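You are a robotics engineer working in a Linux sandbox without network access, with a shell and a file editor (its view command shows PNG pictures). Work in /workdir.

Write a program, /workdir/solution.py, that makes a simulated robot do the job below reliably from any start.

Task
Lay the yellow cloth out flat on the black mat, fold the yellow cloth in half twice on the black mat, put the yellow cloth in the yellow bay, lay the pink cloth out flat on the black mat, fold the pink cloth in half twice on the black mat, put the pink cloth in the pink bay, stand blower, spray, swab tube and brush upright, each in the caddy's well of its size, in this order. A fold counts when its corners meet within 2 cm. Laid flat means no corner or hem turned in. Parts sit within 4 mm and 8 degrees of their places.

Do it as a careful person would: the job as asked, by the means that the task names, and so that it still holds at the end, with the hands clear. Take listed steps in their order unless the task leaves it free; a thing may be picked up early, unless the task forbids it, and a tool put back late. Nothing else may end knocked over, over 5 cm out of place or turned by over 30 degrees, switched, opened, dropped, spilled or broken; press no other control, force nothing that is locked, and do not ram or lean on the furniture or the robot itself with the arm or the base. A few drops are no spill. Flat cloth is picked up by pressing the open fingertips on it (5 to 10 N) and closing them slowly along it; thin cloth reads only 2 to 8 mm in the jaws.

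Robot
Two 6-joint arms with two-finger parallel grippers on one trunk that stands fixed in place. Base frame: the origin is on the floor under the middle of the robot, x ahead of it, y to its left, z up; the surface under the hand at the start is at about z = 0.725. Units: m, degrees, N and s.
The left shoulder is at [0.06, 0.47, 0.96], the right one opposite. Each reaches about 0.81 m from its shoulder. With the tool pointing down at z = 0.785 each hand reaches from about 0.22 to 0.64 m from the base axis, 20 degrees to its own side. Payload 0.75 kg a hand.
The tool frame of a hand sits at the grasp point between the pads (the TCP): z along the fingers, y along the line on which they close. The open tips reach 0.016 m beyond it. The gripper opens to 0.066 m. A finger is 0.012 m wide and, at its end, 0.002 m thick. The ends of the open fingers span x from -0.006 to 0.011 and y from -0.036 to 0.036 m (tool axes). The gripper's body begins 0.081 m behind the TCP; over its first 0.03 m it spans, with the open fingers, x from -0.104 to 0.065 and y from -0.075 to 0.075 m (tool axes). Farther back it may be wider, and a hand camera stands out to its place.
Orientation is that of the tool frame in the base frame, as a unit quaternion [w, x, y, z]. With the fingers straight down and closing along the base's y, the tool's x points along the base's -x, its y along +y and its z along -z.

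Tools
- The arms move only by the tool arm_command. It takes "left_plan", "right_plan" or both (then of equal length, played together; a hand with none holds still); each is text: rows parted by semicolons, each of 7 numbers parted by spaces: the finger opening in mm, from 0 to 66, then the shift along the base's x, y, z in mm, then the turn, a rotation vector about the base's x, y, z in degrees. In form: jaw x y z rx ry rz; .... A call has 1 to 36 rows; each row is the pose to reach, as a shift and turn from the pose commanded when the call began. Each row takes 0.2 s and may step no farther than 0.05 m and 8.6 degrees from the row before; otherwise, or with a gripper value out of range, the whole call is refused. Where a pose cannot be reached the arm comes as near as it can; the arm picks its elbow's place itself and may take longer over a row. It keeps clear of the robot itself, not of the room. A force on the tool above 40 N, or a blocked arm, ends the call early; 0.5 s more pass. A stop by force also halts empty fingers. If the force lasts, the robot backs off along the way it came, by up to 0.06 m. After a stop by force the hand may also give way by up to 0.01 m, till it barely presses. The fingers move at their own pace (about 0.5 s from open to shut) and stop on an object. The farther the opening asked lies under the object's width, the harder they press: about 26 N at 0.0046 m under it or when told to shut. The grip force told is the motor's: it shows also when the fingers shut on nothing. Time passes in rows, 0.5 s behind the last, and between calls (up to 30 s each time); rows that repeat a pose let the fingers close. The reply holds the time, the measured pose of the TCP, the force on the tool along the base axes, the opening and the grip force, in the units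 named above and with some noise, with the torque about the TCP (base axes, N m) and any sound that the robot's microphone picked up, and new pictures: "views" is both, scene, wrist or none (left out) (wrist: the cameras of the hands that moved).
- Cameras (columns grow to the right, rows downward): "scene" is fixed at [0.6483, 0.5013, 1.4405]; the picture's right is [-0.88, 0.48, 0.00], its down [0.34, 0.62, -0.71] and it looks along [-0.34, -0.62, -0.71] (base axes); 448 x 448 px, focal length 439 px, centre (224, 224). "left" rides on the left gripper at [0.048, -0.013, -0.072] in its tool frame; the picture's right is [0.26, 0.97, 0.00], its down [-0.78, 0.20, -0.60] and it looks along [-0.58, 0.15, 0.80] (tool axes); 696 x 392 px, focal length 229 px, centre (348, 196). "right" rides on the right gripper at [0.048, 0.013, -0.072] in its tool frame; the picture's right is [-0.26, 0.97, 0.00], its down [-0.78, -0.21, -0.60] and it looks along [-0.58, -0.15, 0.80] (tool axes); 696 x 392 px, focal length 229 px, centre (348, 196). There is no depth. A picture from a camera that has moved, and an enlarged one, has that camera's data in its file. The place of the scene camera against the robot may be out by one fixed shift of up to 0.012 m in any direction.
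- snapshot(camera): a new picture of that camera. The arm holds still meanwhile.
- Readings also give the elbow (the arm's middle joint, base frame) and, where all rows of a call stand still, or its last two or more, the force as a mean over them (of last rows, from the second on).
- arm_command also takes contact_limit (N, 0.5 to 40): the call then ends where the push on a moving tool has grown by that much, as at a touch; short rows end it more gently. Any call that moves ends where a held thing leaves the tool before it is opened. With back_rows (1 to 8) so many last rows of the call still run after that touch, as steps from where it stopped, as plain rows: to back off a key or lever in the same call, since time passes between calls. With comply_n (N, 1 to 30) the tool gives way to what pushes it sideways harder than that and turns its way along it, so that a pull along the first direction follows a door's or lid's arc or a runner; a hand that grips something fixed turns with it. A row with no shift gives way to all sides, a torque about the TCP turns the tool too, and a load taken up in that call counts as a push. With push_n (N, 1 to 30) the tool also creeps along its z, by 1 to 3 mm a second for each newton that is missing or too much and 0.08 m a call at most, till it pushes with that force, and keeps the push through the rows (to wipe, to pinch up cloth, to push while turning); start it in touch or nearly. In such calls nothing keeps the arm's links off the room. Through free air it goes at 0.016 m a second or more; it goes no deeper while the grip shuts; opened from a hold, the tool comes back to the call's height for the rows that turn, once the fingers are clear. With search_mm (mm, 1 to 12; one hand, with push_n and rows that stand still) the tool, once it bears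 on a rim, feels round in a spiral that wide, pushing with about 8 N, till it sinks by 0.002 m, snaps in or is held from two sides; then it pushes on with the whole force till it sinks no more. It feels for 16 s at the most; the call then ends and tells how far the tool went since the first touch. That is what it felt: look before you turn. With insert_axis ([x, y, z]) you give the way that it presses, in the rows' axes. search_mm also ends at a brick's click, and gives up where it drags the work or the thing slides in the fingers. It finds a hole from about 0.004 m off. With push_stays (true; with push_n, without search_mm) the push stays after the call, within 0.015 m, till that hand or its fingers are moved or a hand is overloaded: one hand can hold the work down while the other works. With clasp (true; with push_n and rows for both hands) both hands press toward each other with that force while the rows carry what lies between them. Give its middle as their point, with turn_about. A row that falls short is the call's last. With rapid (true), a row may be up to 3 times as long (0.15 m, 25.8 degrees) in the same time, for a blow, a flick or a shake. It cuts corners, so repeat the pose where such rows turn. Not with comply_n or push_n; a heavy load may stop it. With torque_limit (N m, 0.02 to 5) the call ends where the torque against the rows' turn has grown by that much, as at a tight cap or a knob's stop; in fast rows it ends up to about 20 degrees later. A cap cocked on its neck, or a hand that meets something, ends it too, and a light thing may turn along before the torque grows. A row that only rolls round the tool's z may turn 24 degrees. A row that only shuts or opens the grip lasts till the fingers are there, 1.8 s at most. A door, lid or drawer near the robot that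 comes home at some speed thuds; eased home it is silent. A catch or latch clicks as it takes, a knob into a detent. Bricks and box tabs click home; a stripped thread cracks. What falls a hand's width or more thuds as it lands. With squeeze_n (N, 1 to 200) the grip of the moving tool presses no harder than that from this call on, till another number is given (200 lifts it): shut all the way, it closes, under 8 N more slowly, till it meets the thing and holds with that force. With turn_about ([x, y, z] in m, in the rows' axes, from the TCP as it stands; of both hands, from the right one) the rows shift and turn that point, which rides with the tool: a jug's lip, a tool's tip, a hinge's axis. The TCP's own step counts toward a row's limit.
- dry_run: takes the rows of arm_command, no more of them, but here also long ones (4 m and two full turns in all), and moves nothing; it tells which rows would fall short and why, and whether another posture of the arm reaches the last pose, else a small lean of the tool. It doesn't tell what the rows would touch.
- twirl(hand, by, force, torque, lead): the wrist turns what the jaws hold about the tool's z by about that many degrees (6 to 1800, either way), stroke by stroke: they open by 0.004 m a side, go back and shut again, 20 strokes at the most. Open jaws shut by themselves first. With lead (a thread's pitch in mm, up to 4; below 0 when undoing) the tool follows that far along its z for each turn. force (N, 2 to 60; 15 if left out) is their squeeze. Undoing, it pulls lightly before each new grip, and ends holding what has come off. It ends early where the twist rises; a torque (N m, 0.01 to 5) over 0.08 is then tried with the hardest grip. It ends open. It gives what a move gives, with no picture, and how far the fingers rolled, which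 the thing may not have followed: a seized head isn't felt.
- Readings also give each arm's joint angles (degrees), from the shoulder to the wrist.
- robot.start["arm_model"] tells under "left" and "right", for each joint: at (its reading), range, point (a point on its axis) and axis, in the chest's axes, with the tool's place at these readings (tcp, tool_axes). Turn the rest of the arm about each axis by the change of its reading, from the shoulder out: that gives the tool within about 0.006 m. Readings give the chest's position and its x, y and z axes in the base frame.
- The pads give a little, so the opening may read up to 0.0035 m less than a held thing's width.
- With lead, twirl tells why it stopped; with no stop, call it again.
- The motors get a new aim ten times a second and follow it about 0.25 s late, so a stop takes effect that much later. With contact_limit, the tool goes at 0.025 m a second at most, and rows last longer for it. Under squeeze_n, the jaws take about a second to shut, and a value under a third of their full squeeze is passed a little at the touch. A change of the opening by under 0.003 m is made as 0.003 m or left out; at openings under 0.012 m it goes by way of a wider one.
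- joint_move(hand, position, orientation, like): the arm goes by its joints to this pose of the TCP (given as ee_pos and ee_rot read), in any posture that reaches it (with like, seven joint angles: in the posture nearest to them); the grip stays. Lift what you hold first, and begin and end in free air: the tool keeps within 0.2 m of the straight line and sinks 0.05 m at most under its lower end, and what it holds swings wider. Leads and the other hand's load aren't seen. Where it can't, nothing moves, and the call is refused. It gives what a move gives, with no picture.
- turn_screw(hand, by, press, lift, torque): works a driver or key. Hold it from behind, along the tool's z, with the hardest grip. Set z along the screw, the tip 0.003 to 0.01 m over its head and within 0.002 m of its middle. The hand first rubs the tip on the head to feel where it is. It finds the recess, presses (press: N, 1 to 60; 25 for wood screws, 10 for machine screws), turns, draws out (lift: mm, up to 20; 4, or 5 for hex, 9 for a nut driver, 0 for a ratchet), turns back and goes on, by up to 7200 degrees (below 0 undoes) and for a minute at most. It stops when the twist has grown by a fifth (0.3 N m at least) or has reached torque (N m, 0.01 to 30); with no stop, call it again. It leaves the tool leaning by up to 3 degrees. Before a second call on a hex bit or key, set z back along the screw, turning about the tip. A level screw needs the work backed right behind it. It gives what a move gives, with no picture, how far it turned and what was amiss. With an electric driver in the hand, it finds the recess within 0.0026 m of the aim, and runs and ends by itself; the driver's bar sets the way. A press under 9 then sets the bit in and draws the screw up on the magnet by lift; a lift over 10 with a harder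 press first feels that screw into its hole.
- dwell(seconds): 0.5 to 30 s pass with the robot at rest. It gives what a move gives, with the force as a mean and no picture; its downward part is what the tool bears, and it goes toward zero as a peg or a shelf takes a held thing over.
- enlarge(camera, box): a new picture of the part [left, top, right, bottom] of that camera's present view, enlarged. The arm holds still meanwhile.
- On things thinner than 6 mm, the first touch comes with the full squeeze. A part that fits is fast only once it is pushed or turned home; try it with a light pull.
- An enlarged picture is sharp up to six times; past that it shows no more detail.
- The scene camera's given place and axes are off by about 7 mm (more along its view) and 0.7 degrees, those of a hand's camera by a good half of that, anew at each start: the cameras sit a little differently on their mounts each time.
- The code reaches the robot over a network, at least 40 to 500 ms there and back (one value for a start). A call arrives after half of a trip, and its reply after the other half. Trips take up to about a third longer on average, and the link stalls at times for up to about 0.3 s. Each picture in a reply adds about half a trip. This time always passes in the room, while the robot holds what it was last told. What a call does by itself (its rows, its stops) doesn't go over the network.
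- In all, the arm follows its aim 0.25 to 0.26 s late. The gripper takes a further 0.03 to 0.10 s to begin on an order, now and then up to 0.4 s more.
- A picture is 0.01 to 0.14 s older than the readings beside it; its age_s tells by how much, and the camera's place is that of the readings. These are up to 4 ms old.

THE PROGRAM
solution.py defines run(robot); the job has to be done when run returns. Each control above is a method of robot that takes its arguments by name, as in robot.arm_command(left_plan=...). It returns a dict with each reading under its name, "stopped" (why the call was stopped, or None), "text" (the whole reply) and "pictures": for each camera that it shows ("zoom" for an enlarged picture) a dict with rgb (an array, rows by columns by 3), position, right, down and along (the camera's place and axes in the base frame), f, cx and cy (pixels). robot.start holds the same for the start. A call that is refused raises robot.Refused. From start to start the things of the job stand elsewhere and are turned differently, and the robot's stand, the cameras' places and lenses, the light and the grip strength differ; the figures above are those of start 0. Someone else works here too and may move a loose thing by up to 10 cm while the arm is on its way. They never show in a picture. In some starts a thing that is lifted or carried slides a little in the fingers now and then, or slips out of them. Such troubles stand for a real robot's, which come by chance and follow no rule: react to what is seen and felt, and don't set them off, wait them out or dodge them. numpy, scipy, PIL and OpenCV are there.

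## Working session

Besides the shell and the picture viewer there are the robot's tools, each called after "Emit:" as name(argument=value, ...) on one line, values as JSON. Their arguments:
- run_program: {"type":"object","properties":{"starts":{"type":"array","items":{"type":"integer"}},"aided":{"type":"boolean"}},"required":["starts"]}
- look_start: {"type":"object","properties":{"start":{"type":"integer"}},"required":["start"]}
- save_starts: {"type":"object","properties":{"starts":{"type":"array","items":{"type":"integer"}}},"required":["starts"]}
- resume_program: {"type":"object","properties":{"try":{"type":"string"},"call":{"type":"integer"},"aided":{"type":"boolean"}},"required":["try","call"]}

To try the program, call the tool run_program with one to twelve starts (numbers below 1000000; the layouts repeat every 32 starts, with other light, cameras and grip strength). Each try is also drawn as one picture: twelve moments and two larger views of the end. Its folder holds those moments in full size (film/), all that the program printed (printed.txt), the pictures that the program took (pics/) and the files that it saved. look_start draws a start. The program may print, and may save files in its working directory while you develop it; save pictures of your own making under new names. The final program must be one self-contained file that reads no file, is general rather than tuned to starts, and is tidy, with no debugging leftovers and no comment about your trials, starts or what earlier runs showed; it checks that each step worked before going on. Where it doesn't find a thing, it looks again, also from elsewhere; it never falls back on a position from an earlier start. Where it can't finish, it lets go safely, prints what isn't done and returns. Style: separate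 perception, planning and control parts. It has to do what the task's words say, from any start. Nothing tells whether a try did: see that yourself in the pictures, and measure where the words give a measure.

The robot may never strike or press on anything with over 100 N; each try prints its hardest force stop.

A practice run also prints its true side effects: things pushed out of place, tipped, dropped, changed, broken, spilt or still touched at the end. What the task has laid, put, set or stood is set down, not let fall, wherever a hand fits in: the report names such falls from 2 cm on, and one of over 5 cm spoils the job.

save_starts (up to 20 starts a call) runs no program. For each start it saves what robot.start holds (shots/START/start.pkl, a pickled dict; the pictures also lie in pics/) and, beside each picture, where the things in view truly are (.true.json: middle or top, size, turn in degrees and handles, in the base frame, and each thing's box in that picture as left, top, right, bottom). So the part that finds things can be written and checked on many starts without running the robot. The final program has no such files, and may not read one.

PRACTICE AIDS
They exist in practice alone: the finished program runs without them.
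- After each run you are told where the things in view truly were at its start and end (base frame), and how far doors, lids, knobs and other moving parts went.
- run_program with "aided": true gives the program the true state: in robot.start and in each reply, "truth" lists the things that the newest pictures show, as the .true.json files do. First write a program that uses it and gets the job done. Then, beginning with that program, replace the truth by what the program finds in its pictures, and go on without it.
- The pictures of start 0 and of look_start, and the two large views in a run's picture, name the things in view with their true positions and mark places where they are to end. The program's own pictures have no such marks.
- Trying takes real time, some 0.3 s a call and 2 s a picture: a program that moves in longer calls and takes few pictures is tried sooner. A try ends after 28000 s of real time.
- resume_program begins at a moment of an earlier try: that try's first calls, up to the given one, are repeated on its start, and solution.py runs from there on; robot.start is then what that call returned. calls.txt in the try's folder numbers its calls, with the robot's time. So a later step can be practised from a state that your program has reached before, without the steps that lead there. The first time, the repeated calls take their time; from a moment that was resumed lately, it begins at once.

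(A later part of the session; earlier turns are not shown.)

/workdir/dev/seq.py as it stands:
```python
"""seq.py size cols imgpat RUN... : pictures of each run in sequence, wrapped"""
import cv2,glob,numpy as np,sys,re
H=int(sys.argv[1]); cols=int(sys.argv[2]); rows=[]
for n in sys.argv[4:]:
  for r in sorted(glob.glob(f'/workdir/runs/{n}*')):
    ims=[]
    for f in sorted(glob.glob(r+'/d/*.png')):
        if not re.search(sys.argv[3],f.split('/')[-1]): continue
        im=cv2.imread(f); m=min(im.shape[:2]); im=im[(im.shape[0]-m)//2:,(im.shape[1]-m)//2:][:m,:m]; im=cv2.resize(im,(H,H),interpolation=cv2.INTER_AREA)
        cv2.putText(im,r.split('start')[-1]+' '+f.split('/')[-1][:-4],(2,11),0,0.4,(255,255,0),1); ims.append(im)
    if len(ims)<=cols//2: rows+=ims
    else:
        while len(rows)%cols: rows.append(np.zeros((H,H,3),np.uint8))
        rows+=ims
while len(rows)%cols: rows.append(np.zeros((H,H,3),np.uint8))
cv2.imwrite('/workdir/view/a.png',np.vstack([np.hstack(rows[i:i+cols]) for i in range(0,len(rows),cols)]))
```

Emit:
run_program(starts=[400,401,402,403,404,405,409,410], aided=true)

```text
start 400: the program ran to its end; ended at 1298 s after 670 calls; force stops 0; side effects: none; picture: runs/057_start400/film.png
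truly, at the start (base frame, m): yellow cloth middle [0.483, 0.14, 0.74], its own corners [[0.381, 0.099, 0.726], [0.451, 0.147, 0.726], [0.557, 0.076, 0.727], [0.478, 0.23, 0.727]], 29% lying open; black mat top [0.45, -0.1, 0.727], turned -90.0 degrees; yellow bay top [0.396, -0.37, 0.729], turned -90.0 degrees; pink cloth middle [0.42, 0.264, 0.741], its own corners [[0.429, 0.337, 0.726], [0.504, 0.282, 0.726], [0.403, 0.32, 0.729], [0.329, 0.294, 0.726]], 27% lying open; pink bay top [0.564, -0.37, 0.729], turned -90.0 degrees; air blower middle [0.332, -0.515, 0.777], turned -90.0 degrees; screen spray middle [0.358, -0.579, 0.777], turned -52.0 degrees; swab tube middle [0.458, -0.572, 0.764], turned 60.0 degrees; dusting brush middle [0.508, -0.538, 0.769], turned -119.0 degrees; cleaning caddy middle [0.48, -0.395, 0.739], turned -90.0 degrees
truly, at the end (base frame, m): yellow cloth middle [0.438, -0.101, 0.73], its own corners [[0.317, 0.031, 0.728], [0.563, 0.003, 0.733], [0.553, -0.234, 0.739], [0.32, -0.212, 0.728]], 95% lying open; black mat top [0.45, -0.1, 0.727], turned -90.0 degrees; yellow bay top [0.396, -0.37, 0.729], turned -90.0 degrees; pink cloth middle [0.42, 0.264, 0.741], its own corners [[0.429, 0.337, 0.726], [0.504, 0.282, 0.726], [0.403, 0.32, 0.729], [0.329, 0.294, 0.726]], 27% lying open; pink bay top [0.564, -0.37, 0.729], turned -90.0 degrees; air blower middle [0.332, -0.515, 0.777], turned -90.0 degrees; screen spray middle [0.358, -0.579, 0.777], turned -52.0 degrees; swab tube middle [0.458, -0.572, 0.764], turned 60.0 degrees; dusting brush middle [0.508, -0.538, 0.769], turned -119.0 degrees; cleaning caddy middle [0.48, -0.395, 0.739], turned -90.0 degrees; array drive middle [0.365, 0.473, 0.783], turned -90.0 degrees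; array drive middle [0.365, 0.501, 0.783], turned -90.0 degrees

start 401: the program ran to its end; ended at 770 s after 445 calls; force stops 0; side effects: none; picture: runs/057_start401/film.png
truly, at the start (base frame, m): yellow cloth middle [0.483, 0.14, 0.74], its own corners [[0.381, 0.099, 0.726], [0.451, 0.147, 0.726], [0.557, 0.076, 0.727], [0.478, 0.23, 0.727]], 29% lying open; black mat top [0.45, -0.1, 0.727], turned -90.0 degrees; yellow bay top [0.396, -0.37, 0.729], turned -90.0 degrees; pink cloth middle [0.42, 0.263, 0.741], its own corners [[0.429, 0.337, 0.726], [0.504, 0.282, 0.726], [0.403, 0.32, 0.729], [0.329, 0.294, 0.726]], 27% lying open; pink bay top [0.564, -0.37, 0.729], turned -90.0 degrees; air blower middle [0.327, -0.517, 0.777], turned -91.0 degrees; screen spray middle [0.348, -0.588, 0.777], turned -5.0 degrees; swab tube middle [0.54, -0.575, 0.764], turned 122.0 degrees; dusting brush middle [0.411, -0.581, 0.769], turned -123.0 degrees; cleaning caddy middle [0.48, -0.396, 0.739], turned -90.0 degrees
truly, at the end (base frame, m): yellow cloth middle [0.392, -0.366, 0.734], its own corners [[0.442, -0.303, 0.732], [0.435, -0.309, 0.749], [0.464, -0.316, 0.734], [0.461, -0.31, 0.73]], 28% lying open; black mat top [0.45, -0.1, 0.727], turned -90.0 degrees; yellow bay top [0.396, -0.37, 0.729], turned -90.0 degrees; pink cloth middle [0.55, -0.377, 0.736], its own corners [[0.574, -0.288, 0.748], [0.605, -0.319, 0.738], [0.59, -0.291, 0.738], [0.646, -0.385, 0.73]], 31% lying open; pink bay top [0.564, -0.37, 0.729], turned -90.0 degrees; air blower middle [0.327, -0.517, 0.777], turned -91.0 degrees; screen spray middle [0.348, -0.588, 0.777], turned -5.0 degrees; swab tube middle [0.54, -0.575, 0.764], turned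 122.0 degrees; dusting brush middle [0.411, -0.581, 0.769], turned -123.0 degrees; cleaning caddy middle [0.48, -0.396, 0.739], turned -90.0 degrees; array drive middle [0.365, 0.473, 0.783], turned -90.0 degrees; drive rack middle [0.365, 0.515, 0.74], turned -90.0 degrees

start 402: the program ran to its end; ended at 709 s after 398 calls; force stops 0; side effects: none; picture: runs/057_start402/film.png
truly, at the start (base frame, m): yellow cloth middle [0.433, 0.09, 0.74], its own corners [[0.331, 0.049, 0.726], [0.401, 0.097, 0.726], [0.507, 0.026, 0.727], [0.428, 0.18, 0.727]], 29% lying open; black mat top [0.4, -0.15, 0.727], turned -90.0 degrees; yellow bay top [0.346, -0.42, 0.729], turned -90.0 degrees; pink cloth middle [0.37, 0.213, 0.741], its own corners [[0.379, 0.287, 0.726], [0.454, 0.232, 0.726], [0.353, 0.27, 0.729], [0.279, 0.244, 0.726]], 27% lying open; pink bay top [0.514, -0.42, 0.729], turned -90.0 degrees; air blower middle [0.248, -0.629, 0.777], turned -172.0 degrees; screen spray middle [0.402, -0.624, 0.777], turned -133.0 degrees; swab tube middle [0.641, -0.552, 0.764], turned -66.0 degrees; dusting brush middle [0.492, -0.622, 0.769], turned -80.0 degrees; cleaning caddy middle [0.43, -0.446, 0.739], turned -90.0 degrees
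truly, at the end (base frame, m): yellow cloth middle [0.342, -0.421, 0.734], its own corners [[0.394, -0.363, 0.739], [0.395, -0.353, 0.74], [0.404, -0.359, 0.736], [0.403, -0.363, 0.733]], 26% lying open; black mat top [0.4, -0.15, 0.727], turned -90.0 degrees; yellow bay top [0.346, -0.42, 0.729], turned -90.0 degrees; pink cloth middle [0.499, -0.427, 0.734], its own corners [[0.537, -0.346, 0.735], [0.555, -0.375, 0.739], [0.555, -0.377, 0.751], [0.559, -0.361, 0.742]], 28% lying open; pink bay top [0.514, -0.42, 0.729], turned -90.0 degrees; air blower middle [0.248, -0.629, 0.777], turned -172.0 degrees; screen spray middle [0.402, -0.624, 0.777], turned -133.0 degrees; swab tube middle [0.641, -0.552, 0.764], turned -66.0 degrees; dusting brush middle [0.492, -0.622, 0.769], turned -80.0 degrees; cleaning caddy middle [0.43, -0.446, 0.739], turned -90.0 degrees

start 403: the program ran to its end; ended at 665 s after 377 calls; force stops 0; side effects: none; picture: runs/057_start403/film.png
truly, at the start (base frame, m): yellow cloth middle [0.483, 0.14, 0.74], its own corners [[0.381, 0.099, 0.726], [0.451, 0.147, 0.726], [0.557, 0.076, 0.727], [0.478, 0.23, 0.727]], 29% lying open; black mat top [0.45, -0.1, 0.727], turned -90.0 degrees; yellow bay top [0.396, -0.37, 0.729], turned -90.0 degrees; pink cloth middle [0.42, 0.263, 0.741], its own corners [[0.429, 0.337, 0.726], [0.504, 0.282, 0.726], [0.403, 0.32, 0.729], [0.329, 0.294, 0.726]], 27% lying open; pink bay top [0.564, -0.37, 0.729], turned -90.0 degrees; air blower middle [0.517, -0.611, 0.777], turned -146.0 degrees; screen spray middle [0.415, -0.595, 0.777], turned 68.0 degrees; swab tube middle [0.66, -0.566, 0.764], turned -39.0 degrees; dusting brush middle [0.524, -0.548, 0.769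], turned -63.0 degrees; cleaning caddy middle [0.48, -0.396, 0.739], turned -90.0 degrees
truly, at the end (base frame, m): yellow cloth middle [0.393, -0.357, 0.738], its own corners [[0.433, -0.285, 0.757], [0.459, -0.298, 0.739], [0.458, -0.288, 0.746], [0.472, -0.433, 0.731]], 29% lying open; black mat top [0.45, -0.1, 0.727], turned -90.0 degrees; yellow bay top [0.396, -0.37, 0.729], turned -90.0 degrees; pink cloth middle [0.557, -0.37, 0.734], its own corners [[0.614, -0.302, 0.733], [0.614, -0.317, 0.743], [0.611, -0.303, 0.73], [0.609, -0.302, 0.732]], 27% lying open; pink bay top [0.564, -0.37, 0.729], turned -90.0 degrees; air blower middle [0.517, -0.611, 0.777], turned -146.0 degrees; screen spray middle [0.415, -0.595, 0.777], turned 68.0 degrees; swab tube middle [0.66, -0.566, 0.764], turned -39.0 degrees; dusting brush middle [0.524, -0.548, 0.769], turned -63.0 degrees; cleaning caddy middle [0.48, -0.396, 0.739], turned -90.0 degrees

start 404: the program ran to its end; ended at 565 s after 335 calls; force stops 1, the hardest at 40 N; side effects: none; picture: runs/057_start404/film.png
truly, at the start (base frame, m): yellow cloth middle [0.483, 0.14, 0.74], its own corners [[0.381, 0.099, 0.726], [0.451, 0.147, 0.726], [0.557, 0.076, 0.727], [0.478, 0.23, 0.727]], 29% lying open; black mat top [0.45, -0.1, 0.727], turned -90.0 degrees; yellow bay top [0.396, -0.37, 0.729], turned -90.0 degrees; pink cloth middle [0.42, 0.264, 0.741], its own corners [[0.429, 0.337, 0.726], [0.504, 0.282, 0.726], [0.403, 0.32, 0.729], [0.329, 0.294, 0.726]], 27% lying open; pink bay top [0.564, -0.37, 0.729], turned -90.0 degrees; air blower middle [0.332, -0.515, 0.777], turned -90.0 degrees; screen spray middle [0.401, -0.566, 0.777], turned -149.0 degrees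; swab tube middle [0.315, -0.572, 0.764], turned 38.0 degrees; dusting brush middle [0.615, -0.562, 0.769], turned -103.0 degrees; cleaning caddy middle [0.48, -0.395, 0.739], turned -90.0 degrees
truly, at the end (base frame, m): yellow cloth middle [0.393, -0.354, 0.742], its own corners [[0.421, -0.28, 0.76], [0.446, -0.278, 0.762], [0.442, -0.259, 0.749], [0.458, -0.412, 0.73]], 33% lying open; black mat top [0.45, -0.1, 0.727], turned -90.0 degrees; yellow bay top [0.396, -0.37, 0.729], turned -90.0 degrees; pink cloth middle [0.556, -0.381, 0.734], its own corners [[0.608, -0.321, 0.732], [0.61, -0.308, 0.732], [0.609, -0.312, 0.744], [0.607, -0.325, 0.73]], 27% lying open; pink bay top [0.564, -0.37, 0.729], turned -90.0 degrees; air blower middle [0.332, -0.515, 0.777], turned -90.0 degrees; screen spray middle [0.401, -0.566, 0.777], turned -149.0 degrees; swab tube middle [0.315, -0.572, 0.764], turned 38.0 degrees; dusting brush middle [0.615, -0.562, 0.769], turned -103.0 degrees; cleaning caddy middle [0.48, -0.395, 0.739], turned -90.0 degrees; array drive middle [0.365, 0.473, 0.783], turned -90.0 degrees; array drive middle [0.365, 0.501, 0.783], turned -90.0 degrees; array drive middle [0.365, 0.529, 0.783], turned -90.0 degrees; array drive middle [0.365, 0.557, 0.783], turned -90.0 degrees; drive rack middle [0.365, 0.515, 0.74], turned -90.0 degrees; memory module middle [0.484, 0.459, 0.748], turned -90.0 degrees

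start 405: the program ran to its end; ended at 737 s after 439 calls; force stops 0; side effects: none; picture: runs/057_start405/film.png
truly, at the start (base frame, m): yellow cloth middle [0.433, 0.09, 0.74], its own corners [[0.331, 0.049, 0.726], [0.401, 0.097, 0.726], [0.507, 0.026, 0.727], [0.428, 0.18, 0.727]], 29% lying open; black mat top [0.4, -0.15, 0.727], turned -90.0 degrees; yellow bay top [0.346, -0.42, 0.729], turned -90.0 degrees; pink cloth middle [0.37, 0.214, 0.741], its own corners [[0.379, 0.287, 0.726], [0.454, 0.232, 0.726], [0.353, 0.27, 0.729], [0.279, 0.244, 0.726]], 27% lying open; pink bay top [0.514, -0.42, 0.729], turned -90.0 degrees; air blower middle [0.339, -0.609, 0.777], turned -25.0 degrees; screen spray middle [0.419, -0.604, 0.777], turned -114.0 degrees; swab tube middle [0.274, -0.607, 0.764], turned -178.0 degrees; dusting brush middle [0.547, -0.617, 0.769], turned -76.0 degrees; cleaning caddy middle [0.43, -0.445, 0.739], turned -90.0 degrees
truly, at the end (base frame, m): yellow cloth middle [0.337, -0.427, 0.734], its own corners [[0.396, -0.366, 0.746], [0.39, -0.37, 0.735], [0.386, -0.372, 0.736], [0.394, -0.364, 0.742]], 27% lying open; black mat top [0.4, -0.15, 0.727], turned -90.0 degrees; yellow bay top [0.346, -0.42, 0.729], turned -90.0 degrees; pink cloth middle [0.508, -0.42, 0.734], its own corners [[0.569, -0.358, 0.739], [0.547, -0.349, 0.738], [0.578, -0.38, 0.731], [0.564, -0.345, 0.73]], 28% lying open; pink bay top [0.514, -0.42, 0.729], turned -90.0 degrees; air blower middle [0.339, -0.609, 0.777], turned -25.0 degrees; screen spray middle [0.419, -0.604, 0.777], turned -114.0 degrees; swab tube middle [0.274, -0.607, 0.764], turned -178.0 degrees; dusting brush middle [0.547, -0.617, 0.769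], turned -76.0 degrees; cleaning caddy middle [0.43, -0.446, 0.739], turned -90.0 degrees; array drive middle [0.315, 0.479, 0.783], turned -90.0 degrees; array drive middle [0.315, 0.507, 0.783], turned -90.0 degrees; array drive middle [0.315, 0.451, 0.783], turned -90.0 degrees; array drive middle [0.315, 0.423, 0.783], turned -90.0 degrees; controller card middle [0.468, 0.488, 0.76], turned -90.0 degrees; memory module middle [0.434, 0.491, 0.748], turned -90.0 degrees

start 409: the program ran to its end; ended at 930 s after 514 calls; force stops 0; side effects: none; picture: runs/057_start409/film.png
truly, at the start (base frame, m): yellow cloth middle [0.433, 0.09, 0.74], its own corners [[0.331, 0.049, 0.726], [0.401, 0.097, 0.726], [0.507, 0.026, 0.727], [0.428, 0.18, 0.727]], 29% lying open; black mat top [0.4, -0.15, 0.727], turned -90.0 degrees; yellow bay top [0.346, -0.42, 0.729], turned -90.0 degrees; pink cloth middle [0.37, 0.214, 0.741], its own corners [[0.379, 0.287, 0.726], [0.454, 0.232, 0.726], [0.353, 0.27, 0.729], [0.279, 0.244, 0.726]], 27% lying open; pink bay top [0.514, -0.42, 0.729], turned -90.0 degrees; air blower middle [0.379, -0.613, 0.777], turned -175.0 degrees; screen spray middle [0.282, -0.6, 0.777], turned -171.0 degrees; swab tube middle [0.545, -0.667, 0.764], turned -171.0 degrees; dusting brush middle [0.53, -0.607, 0.769], turned -101.0 degrees
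truly, at the end (base frame, m): yellow cloth middle [0.331, -0.408, 0.74], its own corners [[0.377, -0.325, 0.767], [0.412, -0.46, 0.738], [0.324, -0.316, 0.774], [0.381, -0.334, 0.754]], 32% lying open; black mat top [0.4, -0.15, 0.727], turned -90.0 degrees; yellow bay top [0.346, -0.42, 0.729], turned -90.0 degrees; pink cloth middle [0.488, -0.402, 0.741], its own corners [[0.534, -0.327, 0.768], [0.517, -0.33, 0.763], [0.571, -0.457, 0.73], [0.526, -0.326, 0.748]], 32% lying open; pink bay top [0.514, -0.42, 0.729], turned -90.0 degrees; air blower middle [0.379, -0.613, 0.777], turned -175.0 degrees; screen spray middle [0.282, -0.6, 0.777], turned -171.0 degrees; swab tube middle [0.545, -0.667, 0.764], turned -171.0 degrees; dusting brush middle [0.53, -0.607, 0.769], turned -101.0 degrees; cleaning caddy middle [0.43, -0.445, 0.739], turned -90.0 degrees; array drive middle [0.315, 0.479, 0.783], turned -90.0 degrees; array drive middle [0.315, 0.507, 0.783], turned -90.0 degrees; array drive middle [0.315, 0.451, 0.783], turned -90.0 degrees; array drive middle [0.315, 0.423, 0.783], turned -90.0 degrees; controller card middle [0.468, 0.488, 0.76], turned -90.0 degrees; memory module middle [0.434, 0.491, 0.748], turned -90.0 degrees

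start 410: the program ran to its end; ended at 1104 s after 535 calls; force stops 0; side effects: none; picture: runs/057_start410/film.png
truly, at the start (base frame, m): yellow cloth middle [0.433, 0.14, 0.74], its own corners [[0.331, 0.099, 0.726], [0.401, 0.147, 0.726], [0.507, 0.076, 0.727], [0.428, 0.23, 0.727]], 29% lying open; black mat top [0.4, -0.1, 0.727], turned -90.0 degrees; yellow bay top [0.346, -0.37, 0.729], turned -90.0 degrees; pink cloth middle [0.37, 0.263, 0.741], its own corners [[0.379, 0.337, 0.726], [0.454, 0.282, 0.726], [0.353, 0.32, 0.729], [0.279, 0.294, 0.726]], 27% lying open; pink bay top [0.514, -0.37, 0.729], turned -90.0 degrees; air blower middle [0.312, -0.579, 0.777], turned 167.0 degrees; screen spray middle [0.654, -0.439, 0.777], turned 162.0 degrees; swab tube middle [0.257, -0.563, 0.764], turned -165.0 degrees; dusting brush middle [0.362, -0.581, 0.769], turned -86.0 degrees; cleaning caddy middle [0.43, -0.396, 0.739], turned -90.0 degrees
truly, at the end (base frame, m): yellow cloth middle [0.332, -0.365, 0.738], its own corners [[0.34, -0.28, 0.755], [0.403, -0.414, 0.73], [0.372, -0.285, 0.757], [0.374, -0.288, 0.753]], 30% lying open; black mat top [0.4, -0.1, 0.727], turned -90.0 degrees; yellow bay top [0.346, -0.37, 0.729], turned -90.0 degrees; pink cloth middle [0.493, -0.363, 0.737], its own corners [[0.523, -0.285, 0.765], [0.507, -0.288, 0.759], [0.581, -0.428, 0.73], [0.523, -0.28, 0.758]], 30% lying open; pink bay top [0.514, -0.37, 0.729], turned -90.0 degrees; air blower middle [0.312, -0.579, 0.777], turned 167.0 degrees; screen spray middle [0.654, -0.439, 0.777], turned 162.0 degrees; swab tube middle [0.257, -0.563, 0.764], turned -165.0 degrees; dusting brush middle [0.362, -0.581, 0.769],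 turned -86.0 degrees; cleaning caddy middle [0.43, -0.396, 0.739], turned -90.0 degrees; array drive middle [0.315, 0.473, 0.783], turned -90.0 degrees; array drive middle [0.315, 0.501, 0.783], turned -90.0 degrees; array drive middle [0.315, 0.529, 0.783], turned -90.0 degrees; array drive middle [0.315, 0.557, 0.783], turned -90.0 degrees; drive rack middle [0.315, 0.515, 0.74], turned -90.0 degrees; array chassis middle [0.465, 0.75, 0.799], turned -90.0 degrees
```

```bash
cd /workdir; python3 dev/gr2.py 057; for s in 401 402 403 404 405 409 410; do echo == $s; grep -E "\] (OFF (before|square|strip|packet)|lift2|REL|SET DOWN|UNFIN)" runs/057_start$s/dbg.txt | sed "s/dent bulge blunt skew margin//; s/{'right'.*\], //; s/OFF //; s/^\[[0-9]* /[/" | cut -c1-110; done
```

```text
('drag', '') 11 empty 0 sliver 0 thin 2 thick 2
('drag', 'STOP None time') 1
('fold1', '') 28 empty 0 sliver 0 thin 0 thick 5
('fold2', '') 14 empty 0 sliver 0 thin 0 thick 10
('hem', '') 110 empty 7 sliver 2 thin 21 thick 30
('hem', 'LOST') 7
('hem', 'STOP stopped i') 1
('hem', 'lean>20') 24 empty 1 sliver 1 thin 3 thick 11
('rough', '') 61 empty 5 sliver 1 thin 10 thick 19
('rough', 'LOST') 1
('rough', 'STOP None time') 2
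('rough', 'lean>20') 45 empty 5 sliver 1 thin 3 thick 17
('stow', '') 14 empty 0 sliver 0 thin 0 thick 9
== 401
[278s] before nr2( -2,  1, 0) fr1( 10, 17, 0) fl0(  4,  1, 1) nl3(  0,  2, 1) [247 256 242 258]
[301s] square nr2( -2,  1, 0) fr1(  7,  8, 0) fl0(  5,  1, 1) nl3(  0,  2, 1) [246 256 243 258]
[336s] strip fr1( 31, 15, 2) fr2( 16,  1,12) fl0( 22,  1, 4) fl3(  6,  4, 0) [140 263 134 253]
[350s] lift2 2.5)}
[363s] REL [[-18, 6, 2], [-4, 6, 10], [-24, 5, 16]] max 29 [0.395, -0.032, 0.732] 0.748
[363s] packet fl0( 12,  5, 2) fl1( 18,  6,16) fl2( -1,  5,10) fl3( -5, 11, 0) [145 129 129 131]
[385s] REL [[-19, 7, 2], [3, -6, 4], [-26, 1, 19]] max 33 [0.392, -0.366, 0.734] 0.75
[681s] square nr3(  4,  2, 3) fr0( 16,  6,18) fl1(  3,  5,10) nl2(  3,  1, 0) [250 256 261 258]
[718s] strip fr0( 34,  4,19) fr3( 10, 20,12) fl1(  1, 27,12) fl2( 15,  4, 5) [131 280 130 255]
[729s] lift2 2.5)}
[745s] packet fl1( 55,  7, 3) fl2( 70,-13, 4) fl3( 18, 71, 0) nl0( 83, -2, 0) [148 149 181 147]
[770s] REL [[-41, 66, 8], [-56, 94, 8], [-72, 97, 18]] max 122 [0.55, -0.377, 0.736] 0.758
== 402
[262s] before nr0(  3,  0, 0) fr1(  9, -1, 2) fl2( 12,  7, 1) nl3(  3,  9, 0) [256 259 263 261]
[281s] before nr0(  3,  0, 0) fr1(  9, -1, 2) fl2( 11,  8, 0) nl3(  3,  9, 1) [256 259 263 261]
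[296s] square nr0(  1,  3, 0) fr1(  8,  2, 2) fl2(  7,  1, 0) nl3(  0,  4, 0) [253 256 263 259]
[336s] strip fr0( 18,  0, 8) fr1( 13,  5, 9) fl2(  7,  3,13) fl3( 11,  7, 6) [129 264 130 251]
[350s] lift2 4.0)}
[362s] REL [[1, 7, 2], [-8, 19, 6], [-16, 16, 13]] max 26 [0.345, -0.085, 0.732] 0.747
[362s] packet fl0( 17,  4,13) fl1(  9,  1, 6) fl2(  0, 13, 2) fl3(  1, 20, 0) [133 134 132 131]
[387s] REL [[1, 4, 3], [-9, 0, 6], [-8, 10, 7]] max 15 [0.342, -0.421, 0.734] 0.749
[602s] before nr2( -2,  5,15) fr1(  3,  8, 1) fl0(  3,  3, 4) nl3( -2,  4, 2) [252 261 242 257]
[620s] square nr2( -2,  5,15) fr1(  2,  6, 0) fl0(  3,  3, 3) nl3( -2,  4, 2) [252 262 242 258]
[658s] strip fr1(  6, 21,13) fr2( 11,  3, 0) fl0( 25,  2, 5) fl3( 11, 17,12) [133 276 129 257]
[672s] lift2 2.2)}
[685s] REL [[21, -19, 5], [18, -21, 7], [11, -19, 20]] max 30 [0.438, -0.089, 0.733] 0.753
[685s] packet fl0( 22,  3, 5) fl1(  4, 24,12) fl2( 11, 22,25) fl3(  1, 22,10) [135 145 135 131]
[709s] REL [[18, -29, 4], [22, -15, 7], [18, -31, 16]] max 39 [0.499, -0.427, 0.734] 0.751
== 403
[264s] square nr3( -3,  3, 1) fr0(  3,  2, 0) fl1(  3, -1, 2) nl2(  5,  0, 0) [250 256 262 256]
[300s] strip fr0( 29,  3, 1) fr3(  9, 15,12) fl1(  2, 17, 4) fl2(  7,  0, 1) [135 272 129 254]
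[317s] lift2 2.3)}
[334s] packet fr3(-16, 31, 0) fl0( 20, -2, 4) fl1( -6, 25, 4) fl2( -2,  7, 1) [151 187 125 149]
[360s] REL [[-13, 135, 8], [-14, 145, 15], [-39, 148, 26]] max 155 [0.393, -0.357, 0.738] 0.765
[576s] square nr1(  0,  2, 4) fr0(  4,  4, 8) fl3(  7,  1, 9) nl2(  2,  2, 9) [262 260 258 257]
[613s] strip fr0(  7,  3, 9) fr1(  9,  4, 0) fl2(  6,  2, 0) fl3( 12,  6,15) [131 263 128 258]
[628s] lift2 2.3)}
[640s] REL [[3, 7, 2], [-2, 1, 2], [1, -6, 13]] max 17 [0.485, -0.034, 0.733] 0.753
[640s] packet fl0(  2,  4, 2) fl1(  4, 17,13) fl2(  5, 11, 0) fl3(  7, 10, 2) [137 140 136 133]
[664s] REL [[-2, 1, 2], [3, 1, 3], [3, -14, 13]] max 19 [0.557, -0.37, 0.734] 0.753
== 404
[289s] square nr3(  2,  4, 1) fr0(  6,  0, 0) fl1(  3,  3, 2) nl2(  2,  2, 3) [248 256 260 260]
[325s] strip fr0( 35,  0, 0) fr3( 19, 17,15) fl1(  3, 20, 5) fl2(  8,  2, 2) [133 275 129 254]
[336s] lift2 2.1)}
[348s] packet fr3(-15, 25, 2) fl0( 37,  8,22) fl1(  0, 21, 6) fl2(  5,  2, 2) [162 213 130 111]
[370s] REL [[-16, 153, 19], [-37, 132, 30], [-12, 134, 32]] max 155 [0.393, -0.354, 0.742] 0.768
[479s] square nr2(  0,  2, 8) fr1(  5,  3, 2) fl0(  4,  1, 2) nl3(  0,  1, 0) [256 259 261 256]
[515s] strip fr1(  7,  3,10) fr2( 10,  1, 0) fl0(  7,  3, 4) fl3(  8,  3, 1) [131 262 134 257]
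[530s] lift2 3.2)}
[542s] REL [[2, -23, 0], [1, -21, 2], [-3, -4, 13]] max 24 [0.485, -0.03, 0.732] 0.745
[542s] packet fl0(  4, 21, 2) fl1(  5,  0, 0) fl2(  8,  4,13) fl3(  3, 23, 0) [137 137 132 138]
[564s] REL [[1, 4, 2], [3, 17, 2], [2, 13, 14]] max 19 [0.556, -0.381, 0.734] 0.753
== 405
[337s] before nr2(  7,  0, 0) fr1(  2,  0, 0) fl0(  3, 14,13) nl3(  4, 19, 0) [256 256 258 258]
[354s] before nr2( -4, -1, 0) fr1(  5, -1, 0) fl0(  4, 17,13) nl3(  4, 19, 0) [256 256 258 258]
[370s] square nr2(  0,  2, 0) fr1(  2,  0, 0) fl0(  1, 12,13) nl3(  0,  4, 0) [257 252 256 257]
[408s] strip fr1(  4,  8, 6) fr2( 10,  2, 5) fl0(  2,  8,15) fl3(  6,  6,13) [132 256 130 255]
[424s] lift2 2.6)}
[435s] REL [[3, 0, 4], [0, 1, 5], [-15, 2, 6]] max 18 [0.347, -0.092, 0.733] 0.752
[435s] packet fl0(  0,  4,15) fl1(  3,  3,16) fl2( 18,  2,17) fl3(  3,  4,11) [133 123 130 131]
[458s] REL [[-4, -2, 1], [4, 6, 7], [6, 4, 11]] max 15 [0.337, -0.427, 0.734] 0.75
[631s] before nr2(  0,  0, 1) fr1(  7,  2, 0) fl0(  4,  3, 6) nl3(  0,  6,10) [255 261 258 259]
[652s] square nr2(  0,  0, 1) fr1(  7,  2, 0) fl0(  4,  3, 6) nl3(  0,  6, 9) [256 261 258 259]
[690s] strip fr1( 30,  0, 0) fr2( 11, 12,12) fl0(  5, 15,15) fl3( 21, 15, 0) [133 270 130 256]
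[700s] lift2 2.2)}
[716s] REL [[-8, 20, 5], [16, 0, 9], [15, 2, 10]] max 31 [0.434, -0.088, 0.732] 0.747
[716s] packet fl0( -1, 22,10) fl1( 21,  4, 5) fl2( -2, 24, 9) fl3( 13, 24, 0) [134 141 133 128]
[737s] REL [[14, -35, 1], [-17, -4, 8], [5, -13, 9]] max 44 [0.508, -0.42, 0.734] 0.749
== 409
[509s] before nr1( -2,  1, 0) fr2( 13,  0, 0) fl3( 23, 14, 0) nl0(  1,  2,14) [265 263 253 257]
[533s] square nr1( -3,  1, 0) fr2( 13,  0, 0) fl3( 23, 14, 0) nl0( -2,  2,11) [264 262 255 258]
[572s] strip fr1(  1, 19, 0) fr2( 29,  2, 0) fl0(  2,  2, 5) fl3( -2, 20, 0) [135 278 124 254]
[589s] lift2 2.0)}
[601s] packet fr1(-18, 31, 0) fl0( -2,  2, 6) fl2( 52,-12, 5) fl3( -6, 20, 0) [150 197 122 124]
[629s] REL [[-31, 126, 16], [-35, 135, 29], [-88, 144, 36]] max 173 [0.331, -0.408, 0.74] 0.777
[832s] square nr2(  4,  1, 1) fr1(  2,  1, 0) fl0(  0,  1, 4) nl3(  0,  0, 4) [254 257 256 257]
[875s] strip fr1( 15,  3, 8) fr2( 21,  1, 7) fl0(  7,  6, 7) fl3( 21, 19, 0) [133 265 136 257]
[891s] lift2 1.7)}
[903s] packet fr2(  0, 48, 0) fl0(-31,  0, 4) fl1(-21,  1, 5) fl3(-18, 13, 0) [175 214  99 141]
[930s] REL [[-45, 131, 18], [-54, 127, 33], [-37, 130, 38]] max 142 [0.488, -0.402, 0.741] 0.768
== 410
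[569s] before nr1( -1,  0, 0) fr0( 12,  4, 9) fl3(  3, 10, 0) nl2( -2,  2, 5) [257 257 254 258]
[592s] square nr1( -1,  0, 0) fr0( 11,  3, 9) fl3(  3,  3, 0) nl2( -1,  3, 5) [255 257 253 259]
[634s] strip fr0( 23,  7,11) fr1(  4, 12, 4) fl2(  4,  2, 0) fl3(  3, 12, 1) [130 269 129 256]
[650s] lift2 9.0)}
[663s] packet fr1(  4, 20, 3) fl0( 31, -2, 4) fl2(  0,  7, 0) fl3(  0, 16, 1) [140 186 128 126]
[693s] REL [[-29, 126, 23], [-63, 134, 25], [-31, 129, 27]] max 150 [0.332, -0.365, 0.738] 0.762
[984s] before nr2(  5,  1, 2) fr1(  6,  4, 0) fl0(  5,  0, 5) nl3(  0,  4, 7) [253 255 261 260]
[1006s] square nr2( -1,  1, 0) fr1(  4,  2, 0) fl0(  3,  1, 4) nl3(  0,  6, 7) [254 255 257 263]
[1045s] strip fr1( 15,  8,22) fr2( 26,  1,13) fl0(  5,  0, 6) fl3(  6,  2, 0) [135 261 132 256]
[1060s] lift2 1.6)}
[1074s] packet fr2(-24, 44, 0) fl0(  2,  1, 6) fl1( 14,  6, 5) fl3(  3,  3, 0) [151 192 131 134]
[1103s] REL [[-58, 148, 28], [-74, 140, 29], [-58, 143, 35]] max 161 [0.493, -0.363, 0.737] 0.768
```

```bash
cd /workdir && python3 dev/seq.py 200 9 'strip|lift2|packet' 057_start40[1-9] 057_start410
```

```text
(no output)
```

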